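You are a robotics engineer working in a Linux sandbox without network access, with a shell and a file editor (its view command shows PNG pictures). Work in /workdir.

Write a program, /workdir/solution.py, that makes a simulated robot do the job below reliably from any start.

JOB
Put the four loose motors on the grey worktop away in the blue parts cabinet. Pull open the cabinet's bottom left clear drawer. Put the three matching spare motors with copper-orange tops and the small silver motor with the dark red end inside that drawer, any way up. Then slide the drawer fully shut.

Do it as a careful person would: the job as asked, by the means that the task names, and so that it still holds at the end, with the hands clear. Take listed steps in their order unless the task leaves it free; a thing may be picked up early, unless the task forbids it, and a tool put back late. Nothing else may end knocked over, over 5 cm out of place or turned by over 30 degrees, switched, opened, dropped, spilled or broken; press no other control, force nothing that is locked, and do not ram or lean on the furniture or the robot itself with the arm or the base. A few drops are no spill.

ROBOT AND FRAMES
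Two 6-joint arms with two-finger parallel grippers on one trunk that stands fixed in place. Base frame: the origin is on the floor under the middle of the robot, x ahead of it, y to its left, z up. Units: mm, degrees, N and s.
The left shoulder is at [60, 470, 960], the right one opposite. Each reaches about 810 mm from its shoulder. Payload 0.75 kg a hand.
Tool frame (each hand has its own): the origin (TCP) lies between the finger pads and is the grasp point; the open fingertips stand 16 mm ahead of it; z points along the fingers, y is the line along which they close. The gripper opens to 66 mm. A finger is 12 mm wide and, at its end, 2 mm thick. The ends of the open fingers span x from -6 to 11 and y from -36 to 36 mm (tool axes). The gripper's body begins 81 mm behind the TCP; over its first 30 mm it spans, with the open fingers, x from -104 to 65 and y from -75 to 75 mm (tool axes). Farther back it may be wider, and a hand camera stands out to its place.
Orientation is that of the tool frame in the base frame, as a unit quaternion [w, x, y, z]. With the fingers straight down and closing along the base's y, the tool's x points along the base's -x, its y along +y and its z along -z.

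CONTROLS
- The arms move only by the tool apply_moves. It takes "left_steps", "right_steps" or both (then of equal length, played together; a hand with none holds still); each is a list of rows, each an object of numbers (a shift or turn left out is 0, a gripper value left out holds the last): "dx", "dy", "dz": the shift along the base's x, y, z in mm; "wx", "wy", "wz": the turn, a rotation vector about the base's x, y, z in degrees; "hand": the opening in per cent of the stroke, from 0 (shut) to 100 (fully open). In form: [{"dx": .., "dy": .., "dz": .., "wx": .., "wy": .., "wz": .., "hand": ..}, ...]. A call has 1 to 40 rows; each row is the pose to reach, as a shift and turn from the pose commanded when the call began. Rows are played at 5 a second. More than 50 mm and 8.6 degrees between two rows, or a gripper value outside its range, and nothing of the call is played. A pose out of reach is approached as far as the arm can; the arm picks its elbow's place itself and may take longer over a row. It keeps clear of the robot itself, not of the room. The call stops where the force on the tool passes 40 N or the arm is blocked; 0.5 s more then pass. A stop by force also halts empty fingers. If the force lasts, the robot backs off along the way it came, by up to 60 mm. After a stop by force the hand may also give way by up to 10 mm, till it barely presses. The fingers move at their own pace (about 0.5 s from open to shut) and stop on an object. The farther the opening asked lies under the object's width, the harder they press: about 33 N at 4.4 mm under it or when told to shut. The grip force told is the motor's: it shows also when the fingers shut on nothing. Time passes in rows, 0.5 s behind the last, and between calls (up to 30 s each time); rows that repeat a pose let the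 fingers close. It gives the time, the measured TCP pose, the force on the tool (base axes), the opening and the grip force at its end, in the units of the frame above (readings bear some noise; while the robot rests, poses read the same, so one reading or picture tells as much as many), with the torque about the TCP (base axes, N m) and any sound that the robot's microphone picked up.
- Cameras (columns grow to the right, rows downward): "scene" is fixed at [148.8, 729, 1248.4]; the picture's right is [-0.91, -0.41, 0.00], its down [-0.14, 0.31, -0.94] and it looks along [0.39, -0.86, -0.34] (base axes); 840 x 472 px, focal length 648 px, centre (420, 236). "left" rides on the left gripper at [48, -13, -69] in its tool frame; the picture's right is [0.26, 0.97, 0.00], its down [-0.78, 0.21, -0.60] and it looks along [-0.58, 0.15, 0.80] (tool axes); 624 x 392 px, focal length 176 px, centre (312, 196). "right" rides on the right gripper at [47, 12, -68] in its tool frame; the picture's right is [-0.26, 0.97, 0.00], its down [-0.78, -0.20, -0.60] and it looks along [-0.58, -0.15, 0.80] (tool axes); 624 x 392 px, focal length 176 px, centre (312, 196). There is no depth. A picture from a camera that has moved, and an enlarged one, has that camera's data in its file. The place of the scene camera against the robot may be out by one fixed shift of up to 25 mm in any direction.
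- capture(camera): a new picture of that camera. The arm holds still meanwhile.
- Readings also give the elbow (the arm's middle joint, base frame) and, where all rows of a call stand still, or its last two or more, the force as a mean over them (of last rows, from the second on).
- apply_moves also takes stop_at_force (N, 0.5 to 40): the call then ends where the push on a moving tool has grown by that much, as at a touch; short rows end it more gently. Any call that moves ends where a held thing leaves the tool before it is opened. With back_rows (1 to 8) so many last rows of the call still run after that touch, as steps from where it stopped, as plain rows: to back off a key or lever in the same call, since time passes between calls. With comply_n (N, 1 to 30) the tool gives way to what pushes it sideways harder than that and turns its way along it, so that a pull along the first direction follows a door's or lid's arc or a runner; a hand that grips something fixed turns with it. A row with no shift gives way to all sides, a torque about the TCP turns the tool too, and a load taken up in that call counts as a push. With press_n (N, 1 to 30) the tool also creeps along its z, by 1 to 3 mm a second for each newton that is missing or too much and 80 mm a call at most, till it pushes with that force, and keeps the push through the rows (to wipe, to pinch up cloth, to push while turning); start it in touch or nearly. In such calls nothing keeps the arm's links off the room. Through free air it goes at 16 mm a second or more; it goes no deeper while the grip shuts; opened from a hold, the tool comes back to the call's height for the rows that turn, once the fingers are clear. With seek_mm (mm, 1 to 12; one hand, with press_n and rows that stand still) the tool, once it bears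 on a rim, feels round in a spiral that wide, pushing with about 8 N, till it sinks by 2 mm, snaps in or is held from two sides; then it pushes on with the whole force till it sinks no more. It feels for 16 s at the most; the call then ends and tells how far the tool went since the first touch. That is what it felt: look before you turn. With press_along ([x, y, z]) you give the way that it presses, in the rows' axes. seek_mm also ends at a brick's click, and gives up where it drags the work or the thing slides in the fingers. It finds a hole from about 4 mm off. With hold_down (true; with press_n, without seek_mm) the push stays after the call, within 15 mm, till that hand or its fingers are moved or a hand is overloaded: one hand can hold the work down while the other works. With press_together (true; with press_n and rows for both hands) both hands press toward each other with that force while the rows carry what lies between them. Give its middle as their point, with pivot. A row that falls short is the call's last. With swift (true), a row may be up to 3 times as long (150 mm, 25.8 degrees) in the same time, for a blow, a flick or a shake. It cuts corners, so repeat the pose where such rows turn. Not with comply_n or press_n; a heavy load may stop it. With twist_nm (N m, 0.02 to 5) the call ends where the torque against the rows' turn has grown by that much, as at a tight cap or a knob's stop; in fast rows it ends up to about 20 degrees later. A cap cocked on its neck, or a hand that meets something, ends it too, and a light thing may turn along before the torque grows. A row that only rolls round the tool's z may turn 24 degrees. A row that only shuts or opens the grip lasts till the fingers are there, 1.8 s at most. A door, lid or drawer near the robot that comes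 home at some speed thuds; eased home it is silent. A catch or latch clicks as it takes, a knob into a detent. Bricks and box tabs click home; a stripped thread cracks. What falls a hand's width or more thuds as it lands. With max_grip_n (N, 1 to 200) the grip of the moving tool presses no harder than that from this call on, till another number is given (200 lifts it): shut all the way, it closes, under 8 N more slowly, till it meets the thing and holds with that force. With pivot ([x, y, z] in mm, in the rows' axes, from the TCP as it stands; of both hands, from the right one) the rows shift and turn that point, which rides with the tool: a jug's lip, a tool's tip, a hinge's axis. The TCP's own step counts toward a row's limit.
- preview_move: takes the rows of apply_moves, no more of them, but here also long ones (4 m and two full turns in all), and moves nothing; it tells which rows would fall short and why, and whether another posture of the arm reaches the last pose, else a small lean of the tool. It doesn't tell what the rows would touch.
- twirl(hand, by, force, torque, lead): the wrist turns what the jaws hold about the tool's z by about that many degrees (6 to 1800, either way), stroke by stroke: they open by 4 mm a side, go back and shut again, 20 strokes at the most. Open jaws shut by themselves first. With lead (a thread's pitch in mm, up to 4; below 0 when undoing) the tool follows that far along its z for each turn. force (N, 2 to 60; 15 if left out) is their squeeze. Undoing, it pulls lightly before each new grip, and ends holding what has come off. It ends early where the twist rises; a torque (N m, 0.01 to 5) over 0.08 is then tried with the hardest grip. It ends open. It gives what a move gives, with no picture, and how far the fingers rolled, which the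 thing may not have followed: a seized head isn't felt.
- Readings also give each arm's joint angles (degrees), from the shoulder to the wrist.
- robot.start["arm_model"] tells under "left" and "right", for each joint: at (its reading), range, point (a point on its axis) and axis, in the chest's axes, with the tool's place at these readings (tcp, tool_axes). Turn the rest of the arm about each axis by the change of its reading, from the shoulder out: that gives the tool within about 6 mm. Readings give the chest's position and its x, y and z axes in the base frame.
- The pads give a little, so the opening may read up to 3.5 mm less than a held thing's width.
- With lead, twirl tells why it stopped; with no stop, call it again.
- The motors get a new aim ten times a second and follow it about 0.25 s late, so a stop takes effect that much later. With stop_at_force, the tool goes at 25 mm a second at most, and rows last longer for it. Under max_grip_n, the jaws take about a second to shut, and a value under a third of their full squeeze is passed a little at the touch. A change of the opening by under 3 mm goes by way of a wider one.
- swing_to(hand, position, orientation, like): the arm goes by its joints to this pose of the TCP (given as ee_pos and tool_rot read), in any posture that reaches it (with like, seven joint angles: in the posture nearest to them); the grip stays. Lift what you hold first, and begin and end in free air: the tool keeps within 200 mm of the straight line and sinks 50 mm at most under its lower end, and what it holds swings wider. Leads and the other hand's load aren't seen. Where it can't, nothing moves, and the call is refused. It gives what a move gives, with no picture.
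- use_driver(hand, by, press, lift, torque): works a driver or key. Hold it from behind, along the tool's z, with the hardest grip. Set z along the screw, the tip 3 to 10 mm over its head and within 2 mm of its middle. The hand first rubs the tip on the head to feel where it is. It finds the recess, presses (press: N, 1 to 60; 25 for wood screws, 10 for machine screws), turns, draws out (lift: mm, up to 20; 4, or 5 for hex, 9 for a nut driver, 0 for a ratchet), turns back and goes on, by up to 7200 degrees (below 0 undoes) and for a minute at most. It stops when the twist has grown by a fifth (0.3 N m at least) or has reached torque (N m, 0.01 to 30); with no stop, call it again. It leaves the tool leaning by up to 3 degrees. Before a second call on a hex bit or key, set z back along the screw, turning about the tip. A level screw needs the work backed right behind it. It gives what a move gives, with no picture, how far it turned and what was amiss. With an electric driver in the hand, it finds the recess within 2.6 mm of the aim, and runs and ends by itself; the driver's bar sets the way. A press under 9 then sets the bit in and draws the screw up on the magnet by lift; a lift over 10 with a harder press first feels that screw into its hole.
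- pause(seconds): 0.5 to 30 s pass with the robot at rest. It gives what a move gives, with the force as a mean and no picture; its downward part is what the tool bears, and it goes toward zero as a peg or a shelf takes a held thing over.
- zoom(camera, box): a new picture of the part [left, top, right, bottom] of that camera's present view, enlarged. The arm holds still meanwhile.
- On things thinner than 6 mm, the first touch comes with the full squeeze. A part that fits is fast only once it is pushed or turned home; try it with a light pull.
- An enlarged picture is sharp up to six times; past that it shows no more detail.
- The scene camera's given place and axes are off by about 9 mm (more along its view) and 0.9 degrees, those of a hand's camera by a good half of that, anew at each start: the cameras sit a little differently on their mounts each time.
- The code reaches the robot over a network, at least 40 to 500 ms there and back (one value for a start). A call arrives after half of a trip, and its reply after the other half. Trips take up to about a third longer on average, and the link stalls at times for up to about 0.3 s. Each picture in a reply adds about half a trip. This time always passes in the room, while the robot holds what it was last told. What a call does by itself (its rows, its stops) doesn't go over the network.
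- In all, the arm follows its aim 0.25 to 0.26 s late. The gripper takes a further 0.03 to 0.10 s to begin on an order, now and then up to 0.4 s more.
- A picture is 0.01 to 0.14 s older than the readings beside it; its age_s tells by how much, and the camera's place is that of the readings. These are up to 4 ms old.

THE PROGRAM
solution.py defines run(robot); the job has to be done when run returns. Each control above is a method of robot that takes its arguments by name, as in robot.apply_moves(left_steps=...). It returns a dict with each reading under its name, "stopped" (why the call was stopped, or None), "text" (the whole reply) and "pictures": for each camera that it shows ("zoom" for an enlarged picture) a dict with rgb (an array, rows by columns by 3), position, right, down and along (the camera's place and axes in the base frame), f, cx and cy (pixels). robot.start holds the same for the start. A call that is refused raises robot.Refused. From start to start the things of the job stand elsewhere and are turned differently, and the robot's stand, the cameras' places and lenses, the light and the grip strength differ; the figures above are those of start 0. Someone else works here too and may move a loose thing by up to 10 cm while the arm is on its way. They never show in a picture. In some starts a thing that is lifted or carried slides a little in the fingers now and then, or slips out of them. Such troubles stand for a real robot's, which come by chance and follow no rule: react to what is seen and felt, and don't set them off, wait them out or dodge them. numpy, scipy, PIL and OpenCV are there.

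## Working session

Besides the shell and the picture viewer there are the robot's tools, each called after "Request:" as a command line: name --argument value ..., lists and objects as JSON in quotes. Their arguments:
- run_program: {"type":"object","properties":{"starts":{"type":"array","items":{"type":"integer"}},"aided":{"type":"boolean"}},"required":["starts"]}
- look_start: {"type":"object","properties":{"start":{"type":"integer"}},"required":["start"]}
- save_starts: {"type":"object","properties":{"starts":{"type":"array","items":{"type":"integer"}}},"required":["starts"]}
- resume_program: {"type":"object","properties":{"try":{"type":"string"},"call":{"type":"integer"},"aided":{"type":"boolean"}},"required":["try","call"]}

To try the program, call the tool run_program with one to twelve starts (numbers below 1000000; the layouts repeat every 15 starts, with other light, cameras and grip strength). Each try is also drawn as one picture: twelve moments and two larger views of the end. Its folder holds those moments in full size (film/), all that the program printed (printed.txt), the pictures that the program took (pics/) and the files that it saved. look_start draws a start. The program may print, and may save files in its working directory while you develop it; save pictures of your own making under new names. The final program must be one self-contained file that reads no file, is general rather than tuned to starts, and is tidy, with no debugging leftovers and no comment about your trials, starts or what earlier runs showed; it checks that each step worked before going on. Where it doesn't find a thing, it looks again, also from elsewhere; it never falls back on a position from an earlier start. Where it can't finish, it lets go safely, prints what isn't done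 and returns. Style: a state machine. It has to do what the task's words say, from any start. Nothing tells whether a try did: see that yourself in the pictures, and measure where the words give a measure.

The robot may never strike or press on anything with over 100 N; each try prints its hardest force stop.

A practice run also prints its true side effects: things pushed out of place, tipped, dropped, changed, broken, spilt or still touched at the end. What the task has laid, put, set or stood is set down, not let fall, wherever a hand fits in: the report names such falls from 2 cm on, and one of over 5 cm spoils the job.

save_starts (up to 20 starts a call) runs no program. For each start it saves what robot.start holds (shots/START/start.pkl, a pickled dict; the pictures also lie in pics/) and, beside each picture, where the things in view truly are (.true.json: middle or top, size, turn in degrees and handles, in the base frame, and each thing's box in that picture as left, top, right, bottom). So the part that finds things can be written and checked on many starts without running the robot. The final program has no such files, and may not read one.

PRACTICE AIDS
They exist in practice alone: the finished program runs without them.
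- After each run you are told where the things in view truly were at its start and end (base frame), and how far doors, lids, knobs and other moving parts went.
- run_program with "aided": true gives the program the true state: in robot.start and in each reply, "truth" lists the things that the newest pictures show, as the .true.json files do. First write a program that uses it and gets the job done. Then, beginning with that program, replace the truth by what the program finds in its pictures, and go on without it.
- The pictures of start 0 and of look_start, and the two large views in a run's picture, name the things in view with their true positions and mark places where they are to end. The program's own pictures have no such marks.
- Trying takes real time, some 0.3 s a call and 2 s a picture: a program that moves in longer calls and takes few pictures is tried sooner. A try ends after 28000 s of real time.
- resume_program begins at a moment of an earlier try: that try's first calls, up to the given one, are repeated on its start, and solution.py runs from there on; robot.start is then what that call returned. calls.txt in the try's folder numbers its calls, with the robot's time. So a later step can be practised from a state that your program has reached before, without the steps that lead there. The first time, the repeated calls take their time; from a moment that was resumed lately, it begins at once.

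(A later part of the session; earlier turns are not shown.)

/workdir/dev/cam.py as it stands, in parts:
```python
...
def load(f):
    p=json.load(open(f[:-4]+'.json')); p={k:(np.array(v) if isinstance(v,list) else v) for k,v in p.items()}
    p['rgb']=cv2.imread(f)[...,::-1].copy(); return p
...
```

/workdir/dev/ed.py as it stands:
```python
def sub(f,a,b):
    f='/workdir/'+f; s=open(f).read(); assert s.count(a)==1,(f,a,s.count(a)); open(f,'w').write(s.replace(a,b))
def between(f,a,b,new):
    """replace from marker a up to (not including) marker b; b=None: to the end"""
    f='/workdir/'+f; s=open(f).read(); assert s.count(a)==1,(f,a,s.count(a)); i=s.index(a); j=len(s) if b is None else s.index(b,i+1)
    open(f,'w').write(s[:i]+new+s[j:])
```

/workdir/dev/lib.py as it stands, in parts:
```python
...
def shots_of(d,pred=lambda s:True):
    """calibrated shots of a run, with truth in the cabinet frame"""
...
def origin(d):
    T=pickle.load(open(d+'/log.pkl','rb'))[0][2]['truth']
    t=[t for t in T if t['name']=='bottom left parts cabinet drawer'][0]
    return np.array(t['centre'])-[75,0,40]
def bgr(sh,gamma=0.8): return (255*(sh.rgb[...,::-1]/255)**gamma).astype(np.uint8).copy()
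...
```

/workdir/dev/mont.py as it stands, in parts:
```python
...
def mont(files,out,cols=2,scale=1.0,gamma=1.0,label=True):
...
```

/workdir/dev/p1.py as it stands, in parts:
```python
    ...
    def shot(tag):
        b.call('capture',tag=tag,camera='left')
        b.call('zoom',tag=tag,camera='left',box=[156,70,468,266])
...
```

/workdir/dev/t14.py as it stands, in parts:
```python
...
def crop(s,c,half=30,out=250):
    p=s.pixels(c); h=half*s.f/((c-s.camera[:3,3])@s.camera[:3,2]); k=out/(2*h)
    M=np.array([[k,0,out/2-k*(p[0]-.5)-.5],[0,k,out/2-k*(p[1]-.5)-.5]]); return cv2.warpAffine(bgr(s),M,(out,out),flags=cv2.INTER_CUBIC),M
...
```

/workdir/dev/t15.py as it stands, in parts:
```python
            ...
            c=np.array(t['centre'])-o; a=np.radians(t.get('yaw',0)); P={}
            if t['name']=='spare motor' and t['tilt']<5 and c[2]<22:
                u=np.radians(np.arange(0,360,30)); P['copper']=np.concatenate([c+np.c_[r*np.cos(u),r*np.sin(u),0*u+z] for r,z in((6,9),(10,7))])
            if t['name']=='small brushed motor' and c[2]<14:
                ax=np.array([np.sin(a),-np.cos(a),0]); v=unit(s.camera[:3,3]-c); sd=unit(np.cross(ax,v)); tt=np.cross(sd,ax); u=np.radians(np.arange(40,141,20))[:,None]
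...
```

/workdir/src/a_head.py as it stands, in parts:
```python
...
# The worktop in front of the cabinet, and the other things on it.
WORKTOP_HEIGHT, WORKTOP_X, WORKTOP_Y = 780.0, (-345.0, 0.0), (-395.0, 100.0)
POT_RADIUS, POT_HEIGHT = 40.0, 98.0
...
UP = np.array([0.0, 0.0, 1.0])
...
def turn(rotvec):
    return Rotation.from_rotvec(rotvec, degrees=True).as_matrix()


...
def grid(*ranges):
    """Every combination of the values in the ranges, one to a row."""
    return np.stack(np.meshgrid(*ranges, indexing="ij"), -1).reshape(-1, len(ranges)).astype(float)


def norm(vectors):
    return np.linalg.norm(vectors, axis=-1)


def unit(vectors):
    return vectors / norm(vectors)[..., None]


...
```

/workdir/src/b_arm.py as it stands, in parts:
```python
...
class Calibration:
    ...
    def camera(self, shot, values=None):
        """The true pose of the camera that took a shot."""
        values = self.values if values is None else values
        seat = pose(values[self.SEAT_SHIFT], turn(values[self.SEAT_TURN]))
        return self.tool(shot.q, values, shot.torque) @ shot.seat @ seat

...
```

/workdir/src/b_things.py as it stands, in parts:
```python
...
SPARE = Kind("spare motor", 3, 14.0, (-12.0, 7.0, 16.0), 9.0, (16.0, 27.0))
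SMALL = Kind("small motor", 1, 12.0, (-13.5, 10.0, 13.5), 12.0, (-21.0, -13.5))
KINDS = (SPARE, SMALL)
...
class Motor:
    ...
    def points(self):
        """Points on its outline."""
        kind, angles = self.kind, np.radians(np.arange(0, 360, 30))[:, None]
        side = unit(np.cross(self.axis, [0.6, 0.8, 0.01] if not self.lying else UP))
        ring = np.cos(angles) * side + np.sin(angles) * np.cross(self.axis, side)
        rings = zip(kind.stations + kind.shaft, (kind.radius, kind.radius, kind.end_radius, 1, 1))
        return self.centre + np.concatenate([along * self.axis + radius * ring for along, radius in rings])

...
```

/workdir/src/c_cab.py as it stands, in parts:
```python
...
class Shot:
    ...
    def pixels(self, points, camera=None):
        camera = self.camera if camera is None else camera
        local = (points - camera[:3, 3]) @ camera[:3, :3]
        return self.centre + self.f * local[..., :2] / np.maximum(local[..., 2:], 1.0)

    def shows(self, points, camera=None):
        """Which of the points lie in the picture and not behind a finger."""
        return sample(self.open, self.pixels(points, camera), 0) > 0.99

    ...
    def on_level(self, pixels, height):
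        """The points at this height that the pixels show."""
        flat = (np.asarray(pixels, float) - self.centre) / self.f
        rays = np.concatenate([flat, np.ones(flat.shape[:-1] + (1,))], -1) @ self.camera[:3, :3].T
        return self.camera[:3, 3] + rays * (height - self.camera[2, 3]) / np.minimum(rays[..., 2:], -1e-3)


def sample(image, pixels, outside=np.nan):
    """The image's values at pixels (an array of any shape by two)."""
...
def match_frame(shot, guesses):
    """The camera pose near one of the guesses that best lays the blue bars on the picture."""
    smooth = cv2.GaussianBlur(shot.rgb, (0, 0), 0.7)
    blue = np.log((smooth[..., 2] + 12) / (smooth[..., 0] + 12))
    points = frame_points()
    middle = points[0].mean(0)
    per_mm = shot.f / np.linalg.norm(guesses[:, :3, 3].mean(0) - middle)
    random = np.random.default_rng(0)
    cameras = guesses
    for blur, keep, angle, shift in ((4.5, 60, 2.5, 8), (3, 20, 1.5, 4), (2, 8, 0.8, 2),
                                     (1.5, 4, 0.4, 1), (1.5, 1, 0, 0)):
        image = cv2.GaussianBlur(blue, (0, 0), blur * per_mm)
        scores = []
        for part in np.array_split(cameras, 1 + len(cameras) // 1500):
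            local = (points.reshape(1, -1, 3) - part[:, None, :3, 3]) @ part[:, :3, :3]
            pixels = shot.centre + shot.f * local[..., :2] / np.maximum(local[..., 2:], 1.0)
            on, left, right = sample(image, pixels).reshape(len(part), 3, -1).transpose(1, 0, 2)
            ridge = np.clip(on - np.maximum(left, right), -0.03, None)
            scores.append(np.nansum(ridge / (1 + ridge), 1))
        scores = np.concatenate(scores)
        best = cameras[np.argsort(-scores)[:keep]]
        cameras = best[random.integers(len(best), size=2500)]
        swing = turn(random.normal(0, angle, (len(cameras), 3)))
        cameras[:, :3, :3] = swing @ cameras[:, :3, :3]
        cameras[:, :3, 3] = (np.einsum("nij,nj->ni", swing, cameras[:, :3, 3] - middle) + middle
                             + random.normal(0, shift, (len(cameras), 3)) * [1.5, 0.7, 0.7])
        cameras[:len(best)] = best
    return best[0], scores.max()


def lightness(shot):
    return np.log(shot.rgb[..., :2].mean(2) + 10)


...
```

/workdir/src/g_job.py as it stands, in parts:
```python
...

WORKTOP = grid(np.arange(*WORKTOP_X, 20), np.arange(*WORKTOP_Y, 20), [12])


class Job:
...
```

```bash
cd /workdir; cat dev/cam.py dev/mont.py; cat > dev/t16.py <<'EOF'
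from lib import *
d=sys.argv[1]; tag=sys.argv[2]
S=shots_of(d,lambda s:s['k']['tag']==tag)
print(len(S),[(s.kind,s.rgb.shape[:2],round(s.f)) for s in S][:14])
a,b=(int(x) for x in sys.argv[3].split('-'))
mont([bgr(s) for s in S[a:b]],'dev/m.png',int(sys.argv[4]),float(sys.argv[5]),1)
EOF
python3 dev/t16.py runs/011_start14 survey 0-6 3 1
```

```text
import json, cv2, numpy as np, glob, pickle
def load(f):
    p=json.load(open(f[:-4]+'.json')); p={k:(np.array(v) if isinstance(v,list) else v) for k,v in p.items()}
    p['rgb']=cv2.imread(f)[...,::-1].copy(); return p
def proj(p,X):
    d=np.array(X,float)-p['position']; z=d@p['along']
    return np.stack([p['cx']+p['f']*(d@p['right'])/z, p['cy']+p['f']*(d@p['down'])/z],-1)
def rect(p,o,ex,ey,w,h,s):
    a,b=np.meshgrid(np.arange(int(w*s))/s,np.arange(int(h*s))/s)
    X=np.array(o)+a[...,None]*np.array(ex)+b[...,None]*np.array(ey)
    uv=(proj(p,X)-0.5).astype(np.float32)
    return cv2.remap(p['rgb'],uv[...,0],uv[...,1],cv2.INTER_CUBIC)
def run_log(d):
    L=pickle.load(open(d+'/log.pkl','rb'))
    fs=[f for f in sorted(glob.glob(d+'/pics/*.png')) if not f.split('/')[-1].startswith('000')]
    out=[];last=L[0][2]
    for n,k,r in L[1:]:
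        if 'clock' in r: last=r
        if n in('capture','zoom'): out.append(dict(file=fs[len(out)],k=k,r=last,truth=r.get('truth'),kind=n))
    return L,out
import sys, cv2, numpy as np
def mont(files,out,cols=2,scale=1.0,gamma=1.0,label=True):
    ims=[cv2.imread(f) if isinstance(f,str) else f for f in files]
    h=max(i.shape[0] for i in ims); w=max(i.shape[1] for i in ims)
    rows=(len(ims)+cols-1)//cols
    M=np.zeros((rows*h,cols*w,3),np.uint8)
    for k,i in enumerate(ims):
        i=(255*(i/255.)**gamma).astype(np.uint8).copy()
        if label and isinstance(files[k],str): cv2.putText(i,files[k].split('/')[-1][:-4],(3,14),0,0.5,(0,255,255),1)
        M[k//cols*h:k//cols*h+i.shape[0],k%cols*w:k%cols*w+i.shape[1]]=i
    if scale!=1: M=cv2.resize(M,None,fx=scale,fy=scale,interpolation=cv2.INTER_AREA if scale<1 else cv2.INTER_CUBIC)
    cv2.imwrite(out,M)
if __name__=='__main__':
    mont(sys.argv[5:],sys.argv[1],int(sys.argv[2]),float(sys.argv[3]),float(sys.argv[4]))
18 [('capture', (392, 624), 176), ('zoom', (392, 624), 713), ('zoom', (392, 624), 713), ('capture', (392, 624), 176), ('zoom', (392, 624), 752), ('zoom', (392, 624), 752), ('capture', (392, 624), 176), ('zoom', (392, 624), 718), ('zoom', (392, 624), 718), ('capture', (392, 624), 176), ('zoom', (392, 624), 752), ('zoom', (392, 624), 752), ('capture', (392, 624), 176), ('zoom', (392, 624), 718)]
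```

View /workdir/dev/m.png

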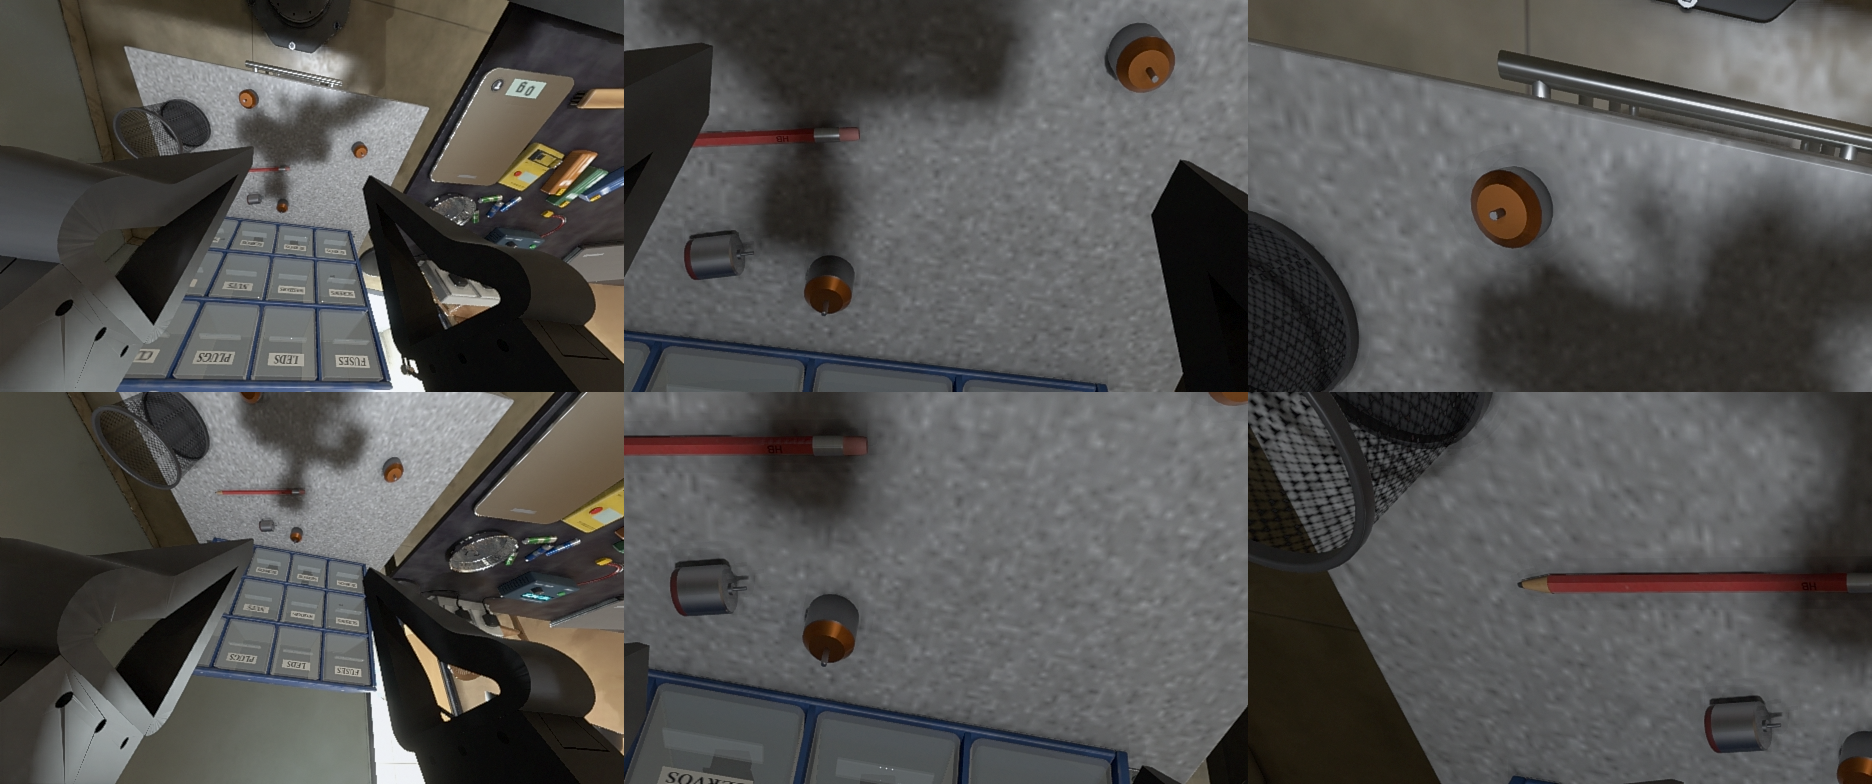

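```bash
cd /workdir; cat > dev/t17.py <<'EOF'
from lib import *
ims=[]
for d,tag,a,b,st in [('runs/011_start14','approach',0,8,2),('runs/011_start14','look_inside',0,4,1),('runs/011_start4','look_inside',0,4,1)]:
    S=shots_of(d,lambda s:s['k']['tag']==tag and s['kind']=='zoom')
    ims+=[bgr(s) for s in S[a:b:st]]
mont(ims,'dev/m.png',4,0.75,1)
EOF
python3 dev/t17.py
```

```text
(no output)
```

View /workdir/dev/m.png

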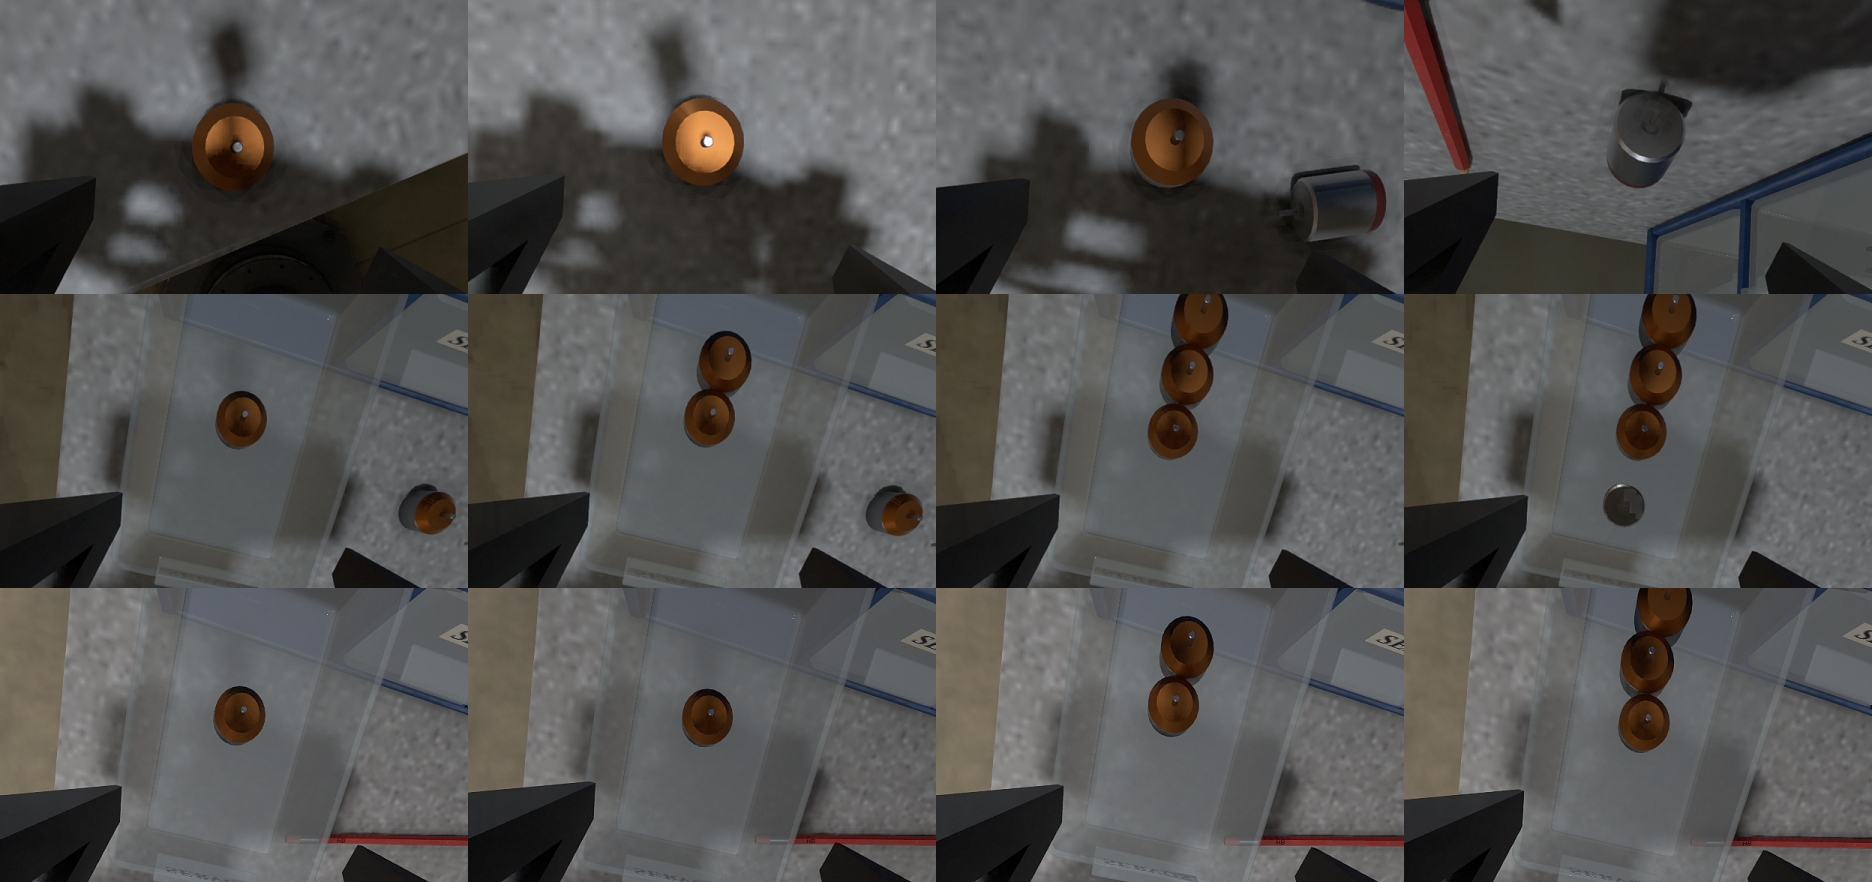

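```bash
cd /workdir; cat > dev/t18.py <<'EOF'
from lib import *
from t14 import crop
ims=[]
for d in ['runs/011_start14','runs/010_start9','runs/011_start2']:
    o=origin(d)
    S=shots_of(d,lambda s:s['k']['tag']=='survey' and s['kind']=='capture')
    s=S[0]
    P=grid(np.arange(200,-420,-1.25),np.arange(200,-460,-1.25),[0]).reshape(496,-1,3)
    im=sample(bgr(s),s.pixels(P),0).copy()
    def px(p): return (int((200-p[1])/1.25),int((200-p[0])/1.25))
    cv2.rectangle(im,px((WORKTOP_X[0],WORKTOP_Y[0])),px((WORKTOP_X[1],WORKTOP_Y[1])),(0,255,0),1); ims.append(im)
    for s in S[:1]:
        t=[t for t in s.truth if t['name']=='pen pot'][0]; c=np.array(t['centre'])-o; print(t,c)
        im,M=crop(s,c,90,496); u=np.radians(np.arange(0,360,10))
        for r,z in((38,1),(40,98)):
            p=s.pixels(np.c_[c[0]+r*np.cos(u),c[1]+r*np.sin(u),0*u+z])-.5; p=p@M[:,:2].T+M[:,2]
            for q in p: cv2.circle(im,tuple(np.int32(q)),1,(0,255,0),-1)
        ims.append(im)
mont(ims[0::2]+ims[1::2],'dev/m.png',3,1,1)
EOF
python3 dev/t18.py; cp dev/m.png dev/m2.png; python3 dev/t14.py runs/011_start14 runs/011_start4 runs/011_start2 runs/010_start9 runs/009_start13 runs/010_start10 runs/010_start0
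```

```text
{'name': 'pen pot', 'centre': [420.0, -120.0, 829.0], 'size': [80.0, 80.0, 98.0], 'yaw': -90.0, 'tilt': 0, 'foot_top_z': [780.0, 878.0]} [-220. -326.   49.]
{'name': 'pen pot', 'centre': [420.0, -120.0, 829.0], 'size': [80.0, 80.0, 98.0], 'yaw': -90.0, 'tilt': 0, 'foot_top_z': [780.0, 878.0]} [-220. -326.   49.]
{'name': 'pen pot', 'centre': [420.0, -220.0, 829.0], 'size': [80.0, 80.0, 98.0], 'yaw': -90.0, 'tilt': 0, 'foot_top_z': [780.0, 878.0]} [-220. -325.   49.]
```

View /workdir/dev/m2.png

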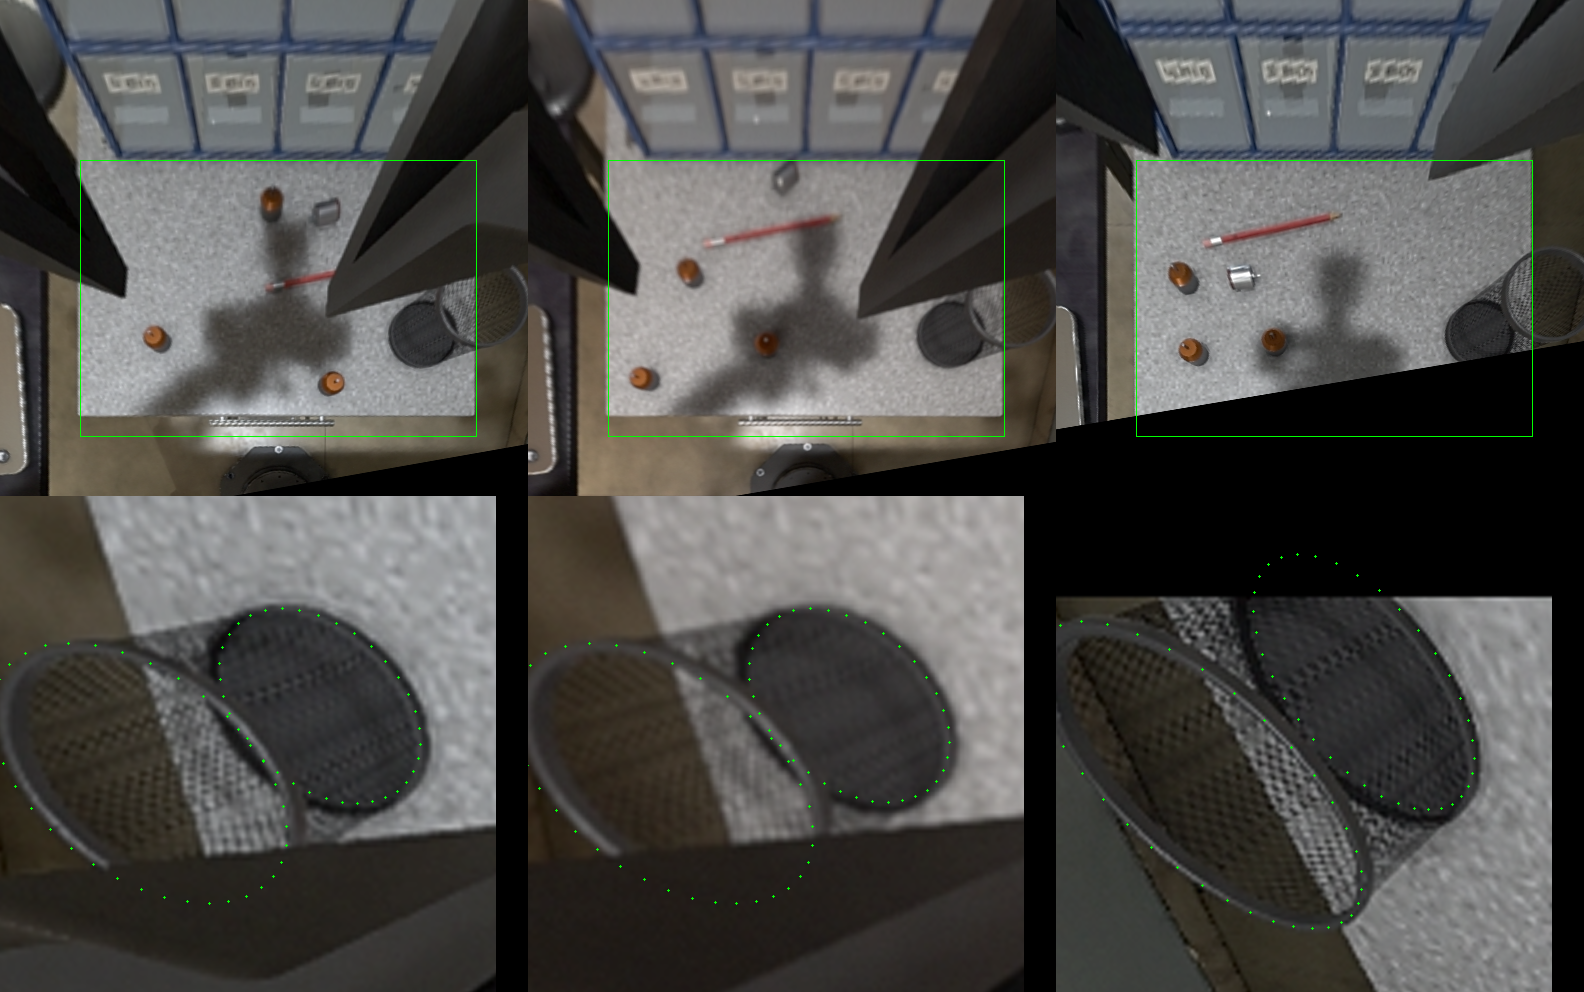

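View /workdir/dev/m.png

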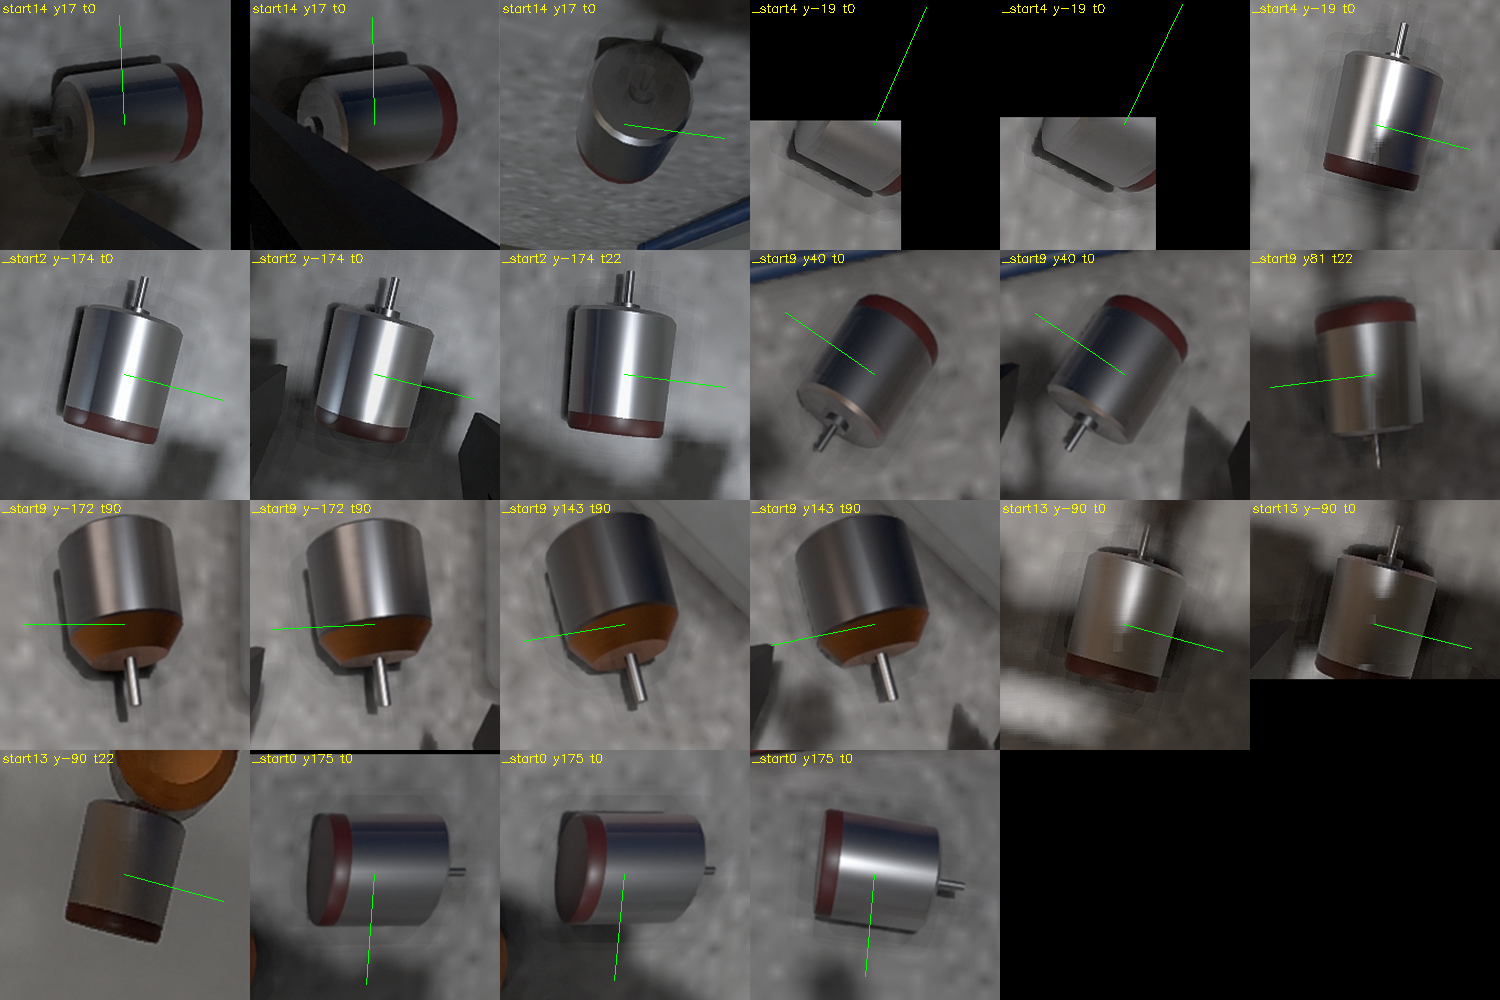

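```bash
cd /workdir
cat > src/c_find.py <<'EOF'
# ---------------------------------------------------------------- seeing the loose things

WORKTOP = grid(np.arange(WORKTOP_X[0] + 6, WORKTOP_X[1], 14), np.arange(WORKTOP_Y[0] + 6, WORKTOP_Y[1], 14), [12])


def ramp(values, low, high):
    return np.clip((values - low) / (high - low), 0, 1)


def on_worktop(points):
    x, y = points[..., 0], points[..., 1]
    return (WORKTOP_X[0] < x) & (x < WORKTOP_X[1]) & (WORKTOP_Y[0] < y) & (y < WORKTOP_Y[1])


def hues(shot):
    """For each pixel, red over green and green over blue (logarithms), with the worktop taken as grey."""
    smooth = cv2.GaussianBlur(shot.rgb, (0, 0), 0.9)
    shown = WORKTOP[shot.shows(WORKTOP)]
    if len(shown) > 10:
        grey = np.median(sample(smooth, shot.pixels(shown)), 0) + 1
        smooth = smooth * (grey.mean() / grey)
    red, green, blue = np.log(smooth + 8).transpose(2, 0, 1)
    return red - green, green - blue


def edge_field(shot):
    """For each pixel, how surely an edge passes and which way, as a vector of twice its angle."""
    light = cv2.GaussianBlur(lightness(shot), (0, 0), 0.9)
    down, across = np.gradient(light)
    power = across ** 2 + down ** 2
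    field = np.dstack([down ** 2 - across ** 2, -2 * across * down])
    return field * (cv2.erode(shot.open, None) / (power + 8 * np.median(power[shot.open > 0]) + 1e-4))[..., None]


def edge_support(shot, field, starts, ends):
    """The length (pixels) of each short line that runs along an edge of the picture."""
    a, b = shot.pixels(starts), shot.pixels(ends)
    x, y = np.moveaxis(b - a, -1, 0)
    along = sample(field, (a + b) / 2, 0)
    return (along[..., 0] * (x * x - y * y) + along[..., 1] * 2 * x * y) / (np.hypot(x, y) + 1e-6)


def circle(count, first=0.0):
    angles = np.radians(first + np.arange(count) * 360 / count)
    return np.c_[np.cos(angles), np.sin(angles), 0 * angles]


class Outline:
    """The patches of a motor's skin and the pieces of its edges; z is its axis, y faces the viewer."""

    def __init__(self, kind):
        plain, border, end = kind.stations
        corners = np.array([[0, plain], [kind.radius, plain], [kind.radius, border], [kind.end_radius, end], [0, end]])
        ring, patches, pieces, normals = circle(20), [], [], []
        for face, (a, b) in enumerate(zip(corners, corners[1:])):
            length = norm(b - a)
            normals.append(((b - a)[1] * ring - (b - a)[0] * UP) / length)
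            count = int(np.ceil(length / (6, 5, 1.8, 3)[face]))
            for radius, along in a + (np.arange(count)[:, None] + 0.5) / count * (b - a):
                area = length / count * radius * 2 * np.pi / len(ring)
                patches.append(np.c_[radius * ring + along * UP, area * normals[-1], np.full(len(ring), face)])
            if face:
                starts, ends = (a[0] * circle(len(ring), first) + a[1] * UP for first in (-9, 9))
                pieces.append(np.c_[starts, ends, normals[-2], normals[-1]])
        for side in (-kind.radius, kind.radius):
            line = np.linspace([side, 0, plain], [side, 0, border], 7)
            pieces.append(np.c_[line[:-1], line[1:], np.tile([0, 1, 0], (6, 2))])
        self.points, self.areas, faces = np.split(np.concatenate(patches), [3, 6], 1)
        self.coloured = (faces[:, 0] == 2) | ((faces[:, 0] == 3) & (kind is SPARE))
        self.plain = faces[:, 0] < 2
        self.starts, self.ends, *self.sides = np.split(np.concatenate(pieces), 4, 1)

    def match(self, shot, tint, field, centres, axes):
        """For each pose, areas (square mm): coloured part, of it in view, of it with the tint, plain part with it; then edge length."""
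        views = unit(shot.camera[:3, 3] - centres)
        sides = unit(np.cross(views, axes) + 1e-6)
        frames = np.stack([sides, np.cross(axes, sides), axes], 1)
        views = np.einsum("nij,nj->ni", frames, views)
        areas = np.maximum(views @ self.areas.T, 0)
        tinted, shown = np.moveaxis(sample(tint, shot.pixels(centres[:, None] + self.points @ frames), 0), -1, 0)
        support = edge_support(shot, field, *(centres[:, None] + ends @ frames for ends in (self.starts, self.ends)))
        facing = np.maximum(views @ self.sides[0].T, views @ self.sides[1].T) > -0.01
        return (areas @ self.coloured, areas * shown @ self.coloured, areas * tinted @ self.coloured,
                areas * tinted @ self.plain, (support * facing).sum(1) / shot.scale(centres))


OUTLINES = {kind: Outline(kind) for kind in KINDS}


def fit_motor(shot, kind, tint, field, pixel, floor):
    """The pose of a motor that best explains the tinted spot at pixel; its score is 0 if none does."""
    random, scale = np.random.default_rng(0), shot.scale(shot.on_level(pixel, floor + 20))
    axes = np.r_[circle(20), [UP if kind is SPARE else -UP] * 2]
    middle = np.mean(kind.stations[1:])
    heights = floor + np.where(axes[:, 2] == 0, kind.radius, np.where(axes[:, 2] > 0, -kind.stations[0], kind.stations[2]))
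    centres = np.array([shot.on_level(pixel, height + middle * axis[2] + 6 * (axis[2] == 0)) - middle * axis
                        for axis, height in zip(axes, heights)])
    centres[:, 2] = heights
    for blur, shift, swing, keep in ((1.6, 4, 6, 22), (1.2, 2, 6, 10), (0.8, 1.2, 5, 5), (0.6, 0.8, 3, 2),
                                     (0.4, 0.5, 2, 1), (0.4, 0.25, 1, 1)):
        maps = (cv2.GaussianBlur(np.dstack([tint * shot.open, shot.open]), (0, 0), blur * scale / 2),
                cv2.GaussianBlur(field, (0, 0), blur * scale) * max(blur * scale, 1))
        count = 440 // len(centres) if len(centres) > 2 else 120
        spread = np.tile(np.arange(count) > 0, len(centres))[:, None] * random.normal(size=(len(centres) * count, 3))
        centres = np.repeat(centres, count, 0) + spread * [shift, shift, 0]
        axes = np.einsum("nij,nj->ni", turn(spread * [0, 0, swing]), np.repeat(axes, count, 0))
        whole, shown, hit, stray, edges = OUTLINES[kind].match(shot, *maps, centres, axes)
        scores = 2 * hit - 0.8 * shown - stray + 1.2 * edges
        best = scores.reshape(-1, count).argmax(1) + np.arange(0, len(scores), count)
        best = best[np.argsort(-scores[best])[:keep]]
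        centres, axes = centres[best], axes[best]
    whole, shown, hit, stray, edges, score = (values[best[0]] for values in (whole, shown, hit, stray, edges, scores))
    motor = Motor(kind, centres[0], axes[0], score)
    motor.stats = (whole, shown / (whole + 1), hit / (shown + 1), stray / (hit + 1), edges, scale)
    return motor


def find_motors(shot, floor, where):
    """The motors that stand on the level floor; where tells which points count."""
    red, yellow = hues(shot)
    field = edge_field(shot)
    tints = {SPARE: ramp(red + yellow, 0.5, 0.8) * ramp(yellow - 0.25 * red, 0, 0.12),
             SMALL: ramp(red - np.maximum(yellow, 0) * 0.8, 0.07, 0.19) * ramp(yellow, 0.28, 0.16)}
    places = grid(np.arange(WORKTOP_X[0], 60, 1.5), np.arange(*WORKTOP_Y, 1.5), [floor + 22])
    places = places.reshape(len(np.unique(places[:, 0])), -1, 3)
    pixels, counts = shot.pixels(places), where(places)
    motors = []
    for kind, blur, least in ((SPARE, 5, 0.3), (SMALL, 2, 0.06)):
        tint = tints[kind].astype(np.float32)
        untried = counts.copy()
        for _ in range(kind.count + 4):
            density = cv2.GaussianBlur(sample(tint * shot.open, pixels, 0), (0, 0), blur) * untried
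            peak = np.unravel_index(np.argmax(density), density.shape)
            if density[peak] < least:
                break
            untried &= norm(places - places[peak]) > 16
            motor = fit_motor(shot, kind, tint, field, pixels[peak], floor)
            motor.density = density[peak]
            motors.append(motor)
            if motor.stats[2] > 0.5 and motor.stats[3] < 0.5:
                for image in (tint, tints[SMALL]):
                    hull = [cv2.convexHull(np.int32(shot.pixels(motor.points())))]
                    cv2.fillPoly(image, hull, 0)
                    cv2.polylines(image, hull, True, 0, 5)
    return motors
EOF
python3 - <<'EOF'
import sys; sys.path.insert(0,'dev')
from ed import sub
sub('src/a_head.py','780.0, (-345.0, 0.0), (-395.0, 100.0)','780.0, (-320.0, 0.0), (-393.0, 103.0)')
sub('src/g_job.py','''
WORKTOP = grid(np.arange(*WORKTOP_X, 20), np.arange(*WORKTOP_Y, 20), [12])
''','')
EOF
cat > dev/tfind.py <<'EOF'
from lib import *
from t14 import crop
import time
def true_motors(T,o):
    ms=[]
    for t in T or []:
        if 'centre' not in t: continue
        c=np.array(t['centre'])-o; a=np.radians(t.get('yaw',0)); ax=np.array([np.sin(a),-np.cos(a),0])
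        if t['name']=='spare motor': ms.append(Motor(SPARE,c-7*UP,UP) if t['tilt']<45 else Motor(SPARE,c,ax))
        if t['name']=='small brushed motor': ms.append(Motor(SMALL,c,ax))
    return ms
def paint(s,m,txt,c=None):
    im,M=crop(s,m.centre if c is None else c,32,200)
    for ring in m.points().reshape(5,12,3)[:3]:
        p=(s.pixels(ring)-.5)@M[:,:2].T+M[:,2]
        for q in p: cv2.circle(im,tuple(np.int32(q)),1,(0,255,0),-1)
    for i,t in enumerate(txt.split('\n')): cv2.putText(im,t,(2,11+11*i),0,0.36,(0,255,255))
    return im
if __name__=='__main__':
  R=[]
  for d in sys.argv[1:]:
    o=origin(d); t0=time.time(); S=shots_of(d,lambda s:s['k']['tag'] in('approach','look_inside','survey') and s['kind']=='zoom')
    for s in S[:60]:
        inside=s.tag=='look_inside'
        where=(lambda p:(abs(p[...,1])<40)&(p[...,0]>-122)&(p[...,0]<26)) if inside else on_worktop
        ms=find_motors(s,12 if inside else 0,where); T=true_motors(s.truth,o)
        for m in ms:
            t=min((t for t in T if t.kind is m.kind),key=lambda t:norm(t.centre-m.centre),default=None)
            e=(m.centre-t.centre) if t else np.full(3,99.); ang=np.degrees(np.arccos(np.clip(m.axis@t.axis,-1,1))) if t else 0
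            R.append(dict(file=s.file,tag=s.tag,kind=m.kind.name[:2],e=e,ang=ang,stats=m.stats,score=m.score,dens=m.density,c=m.centre,lying=m.lying,
                im=paint(s,m,'%s %s\ne%.0f a%.0f s%.0f\nA%.0f v%.2f h%.2f s%.2f E%.0f'%(s.file[9:16],s.file.split('/')[-1][:3],norm(e[:2]),ang,m.score,*m.stats[:5]))))
        for t in T:
            if t.centre[2]<(35 if inside else 17) and where(t.centre) and s.shows(t.points()).mean()>0.9 and not any(m.kind is t.kind and norm(m.centre-t.centre)<12 for m in ms):
                R.append(dict(file=s.file,tag=s.tag,kind=t.kind.name[:2],miss=True,im=paint(s,t,'MISS %s %s'%(s.file[9:16],s.file.split('/')[-1][:3]))))
    print(d,len(S),'%.1fs/shot'%((time.time()-t0)/min(len(S),60)))
  pickle.dump(R,open('/tmp/R%s.pkl'%sys.argv[1].split('start')[-1],'wb'))
EOF
export OMP_NUM_THREADS=1 OPENBLAS_NUM_THREADS=1; rm -f /tmp/R*.pkl
(python3 dev/tfind.py runs/011_start14 runs/011_start4 runs/011_start2 runs/009_start13 &  python3 dev/tfind.py runs/010_start9 runs/010_start10 runs/010_start0 runs/010_start1; wait)
```

```text
runs/011_start14 24 0.8s/shot
runs/011_start4 47 0.7s/shot
runs/011_start2 43 0.6s/shot
runs/009_start13 36 0.8s/shot
runs/010_start9 97 0.8s/shot
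runs/010_start10 10 0.7s/shot
runs/010_start0 82 0.9s/shot
runs/010_start1 46 0.4s/shot
```

```bash
cd /workdir; cat > dev/tf2.py <<'EOF'
import pickle,glob,sys,numpy as np
sys.path.insert(0,'/workdir/dev'); from mont import mont
np.set_printoptions(precision=2,suppress=True,linewidth=200)
R=sum((pickle.load(open(f,'rb')) for f in glob.glob('/tmp/R*.pkl')),[])
M=[r for r in R if r.get('miss')]; D=[r for r in R if not r.get('miss')]
for k in('sp','sm'):
    for tag in('survey','approach','look_inside'):
        G=[r for r in D if r['kind']==k and r['tag']==tag and np.linalg.norm(r['e'][:2])<12]; B=[r for r in D if r['kind']==k and r['tag']==tag and np.linalg.norm(r['e'][:2])>=12]
        print(k,tag,len(G),'false',len(B),'miss',len([r for r in M if r['kind']==k and r['tag']==tag]))
        if G:
            P=lambda f,p=[0,5,50,95,100],G=G:np.percentile([f(r) for r in G],p)
            print('   err',P(lambda r:np.linalg.norm(r['e'][:2])),'ang',P(lambda r:r['ang']),'score',P(lambda r:r['score']))
            print('   vis',P(lambda r:r['stats'][1]),'hit',P(lambda r:r['stats'][2]),'stray',P(lambda r:r['stats'][3]),'edge',P(lambda r:r['stats'][4]))
        if B:
            P=lambda f,p=[50,95,100],G=B:np.percentile([f(r) for r in G],p)
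            print('   F vis',P(lambda r:r['stats'][1]),'hit',P(lambda r:r['stats'][2]),'stray',P(lambda r:r['stats'][3],[0,5,50]),'edge',P(lambda r:r['stats'][4]),'score',P(lambda r:r['score']))
sel=eval(sys.argv[1]) if len(sys.argv)>1 else []
if sel: mont([r['im'] for r in sel[:45]],'/workdir/dev/m.png',9,1,1); print(len(sel))
EOF
python3 dev/tf2.py "M[:9]+sorted([r for r in D if np.linalg.norm(r['e'][:2])>=12],key=lambda r:-r['score'])[:18]+sorted([r for r in D if np.linalg.norm(r['e'][:2])<12],key=lambda r:-np.linalg.norm(r['e'][:2])-r['ang']/6)[:18]"
```

```text
sp survey 106 false 62 miss 2
   err [ 0.19  0.44  1.18 11.64 11.94] ang [  0.     0.     0.    90.   178.01] score [131.11 252.75 550.91 725.74 833.67]
   vis [0.26 0.37 1.   1.   1.  ] hit [0.62 0.78 0.86 0.92 0.96] stray [0.   0.   0.   0.   0.13] edge [  0.02  34.12 100.34 154.23 182.09]
   F vis [0.99 1.   1.  ] hit [0.8  0.93 0.95] stray [0. 0. 0.] edge [ 44.2  105.94 113.56] score [359.1  584.18 623.18]
sp approach 87 false 0 miss 0
   err [ 0.23  0.3   1.02  1.77 11.52] ang [  0.     0.     0.     0.   175.78] score [184.03 359.31 789.67 837.58 861.93]
   vis [0.36 0.66 1.   1.   1.  ] hit [0.51 0.89 0.93 0.96 0.99] stray [0.   0.   0.02 0.05 0.06] edge [ 24.3   85.02 126.78 166.83 178.58]
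sp look_inside 81 false 0 miss 0
   err [0.23 0.4  0.94 1.59 1.74] ang [0. 0. 0. 0. 0.] score [544.76 558.06 672.07 782.38 795.93]
   vis [0.76 0.77 1.   1.   1.  ] hit [0.75 0.78 0.84 0.89 0.91] stray [0.   0.   0.   0.11 0.17] edge [106.9  120.87 164.29 180.69 185.58]
sm survey 38 false 587 miss 22
   err [ 0.11  0.34  1.1  11.58 11.94] ang [  0.02   0.04   0.52 179.25 179.82] score [ 63.04  75.64 186.77 209.87 220.87]
   vis [0.27 0.44 0.99 0.99 0.99] hit [0.67 0.73 0.88 0.94 0.96] stray [0.   0.   0.   0.2  0.24] edge [ 26.51  29.65  96.93 109.2  111.39]
   F vis [0.99 0.99 0.99] hit [0.79 0.93 0.99] stray [0.   0.   0.01] edge [21.94 41.08 86.93] score [ 77.94 103.28 122.84]
sm approach 25 false 72 miss 2
   err [ 0.23  0.6   1.45  5.77 10.7 ] ang [  0.01   0.03   0.57 174.09 179.74] score [ 43.98  78.96 183.62 216.92 243.16]
   vis [0.02 0.2  0.99 0.99 0.99] hit [0.21 0.6  0.81 0.93 0.93] stray [0.   0.   0.   0.07 9.07] edge [ 47.28  50.04  96.05 122.67 144.03]
   F vis [0.99 0.99 0.99] hit [0.67 0.99 0.99] stray [0.   0.   0.03] edge [36.   79.19 95.62] score [ 83.35 142.74 187.31]
sm look_inside 7 false 5 miss 2
   err [0.36 0.4  1.05 3.19 4.04] ang [  0.08   0.19   1.77 152.56 179.37] score [ 51.72  52.41 195.01 212.02 213.2 ]
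   vis [0.96 0.96 0.99 0.99 0.99] hit [0.   0.01 0.82 0.85 0.86] stray [0.   0.   0.01 8.12 8.85] edge [ 68.89  69.07 101.23 119.58 120.21]
   F vis [0.99 0.99 0.99] hit [0.11 0.5  0.53] stray [0. 0. 0.] edge [ 71.88 112.28 117.28] score [ 52.56 107.65 121.39]
45
```

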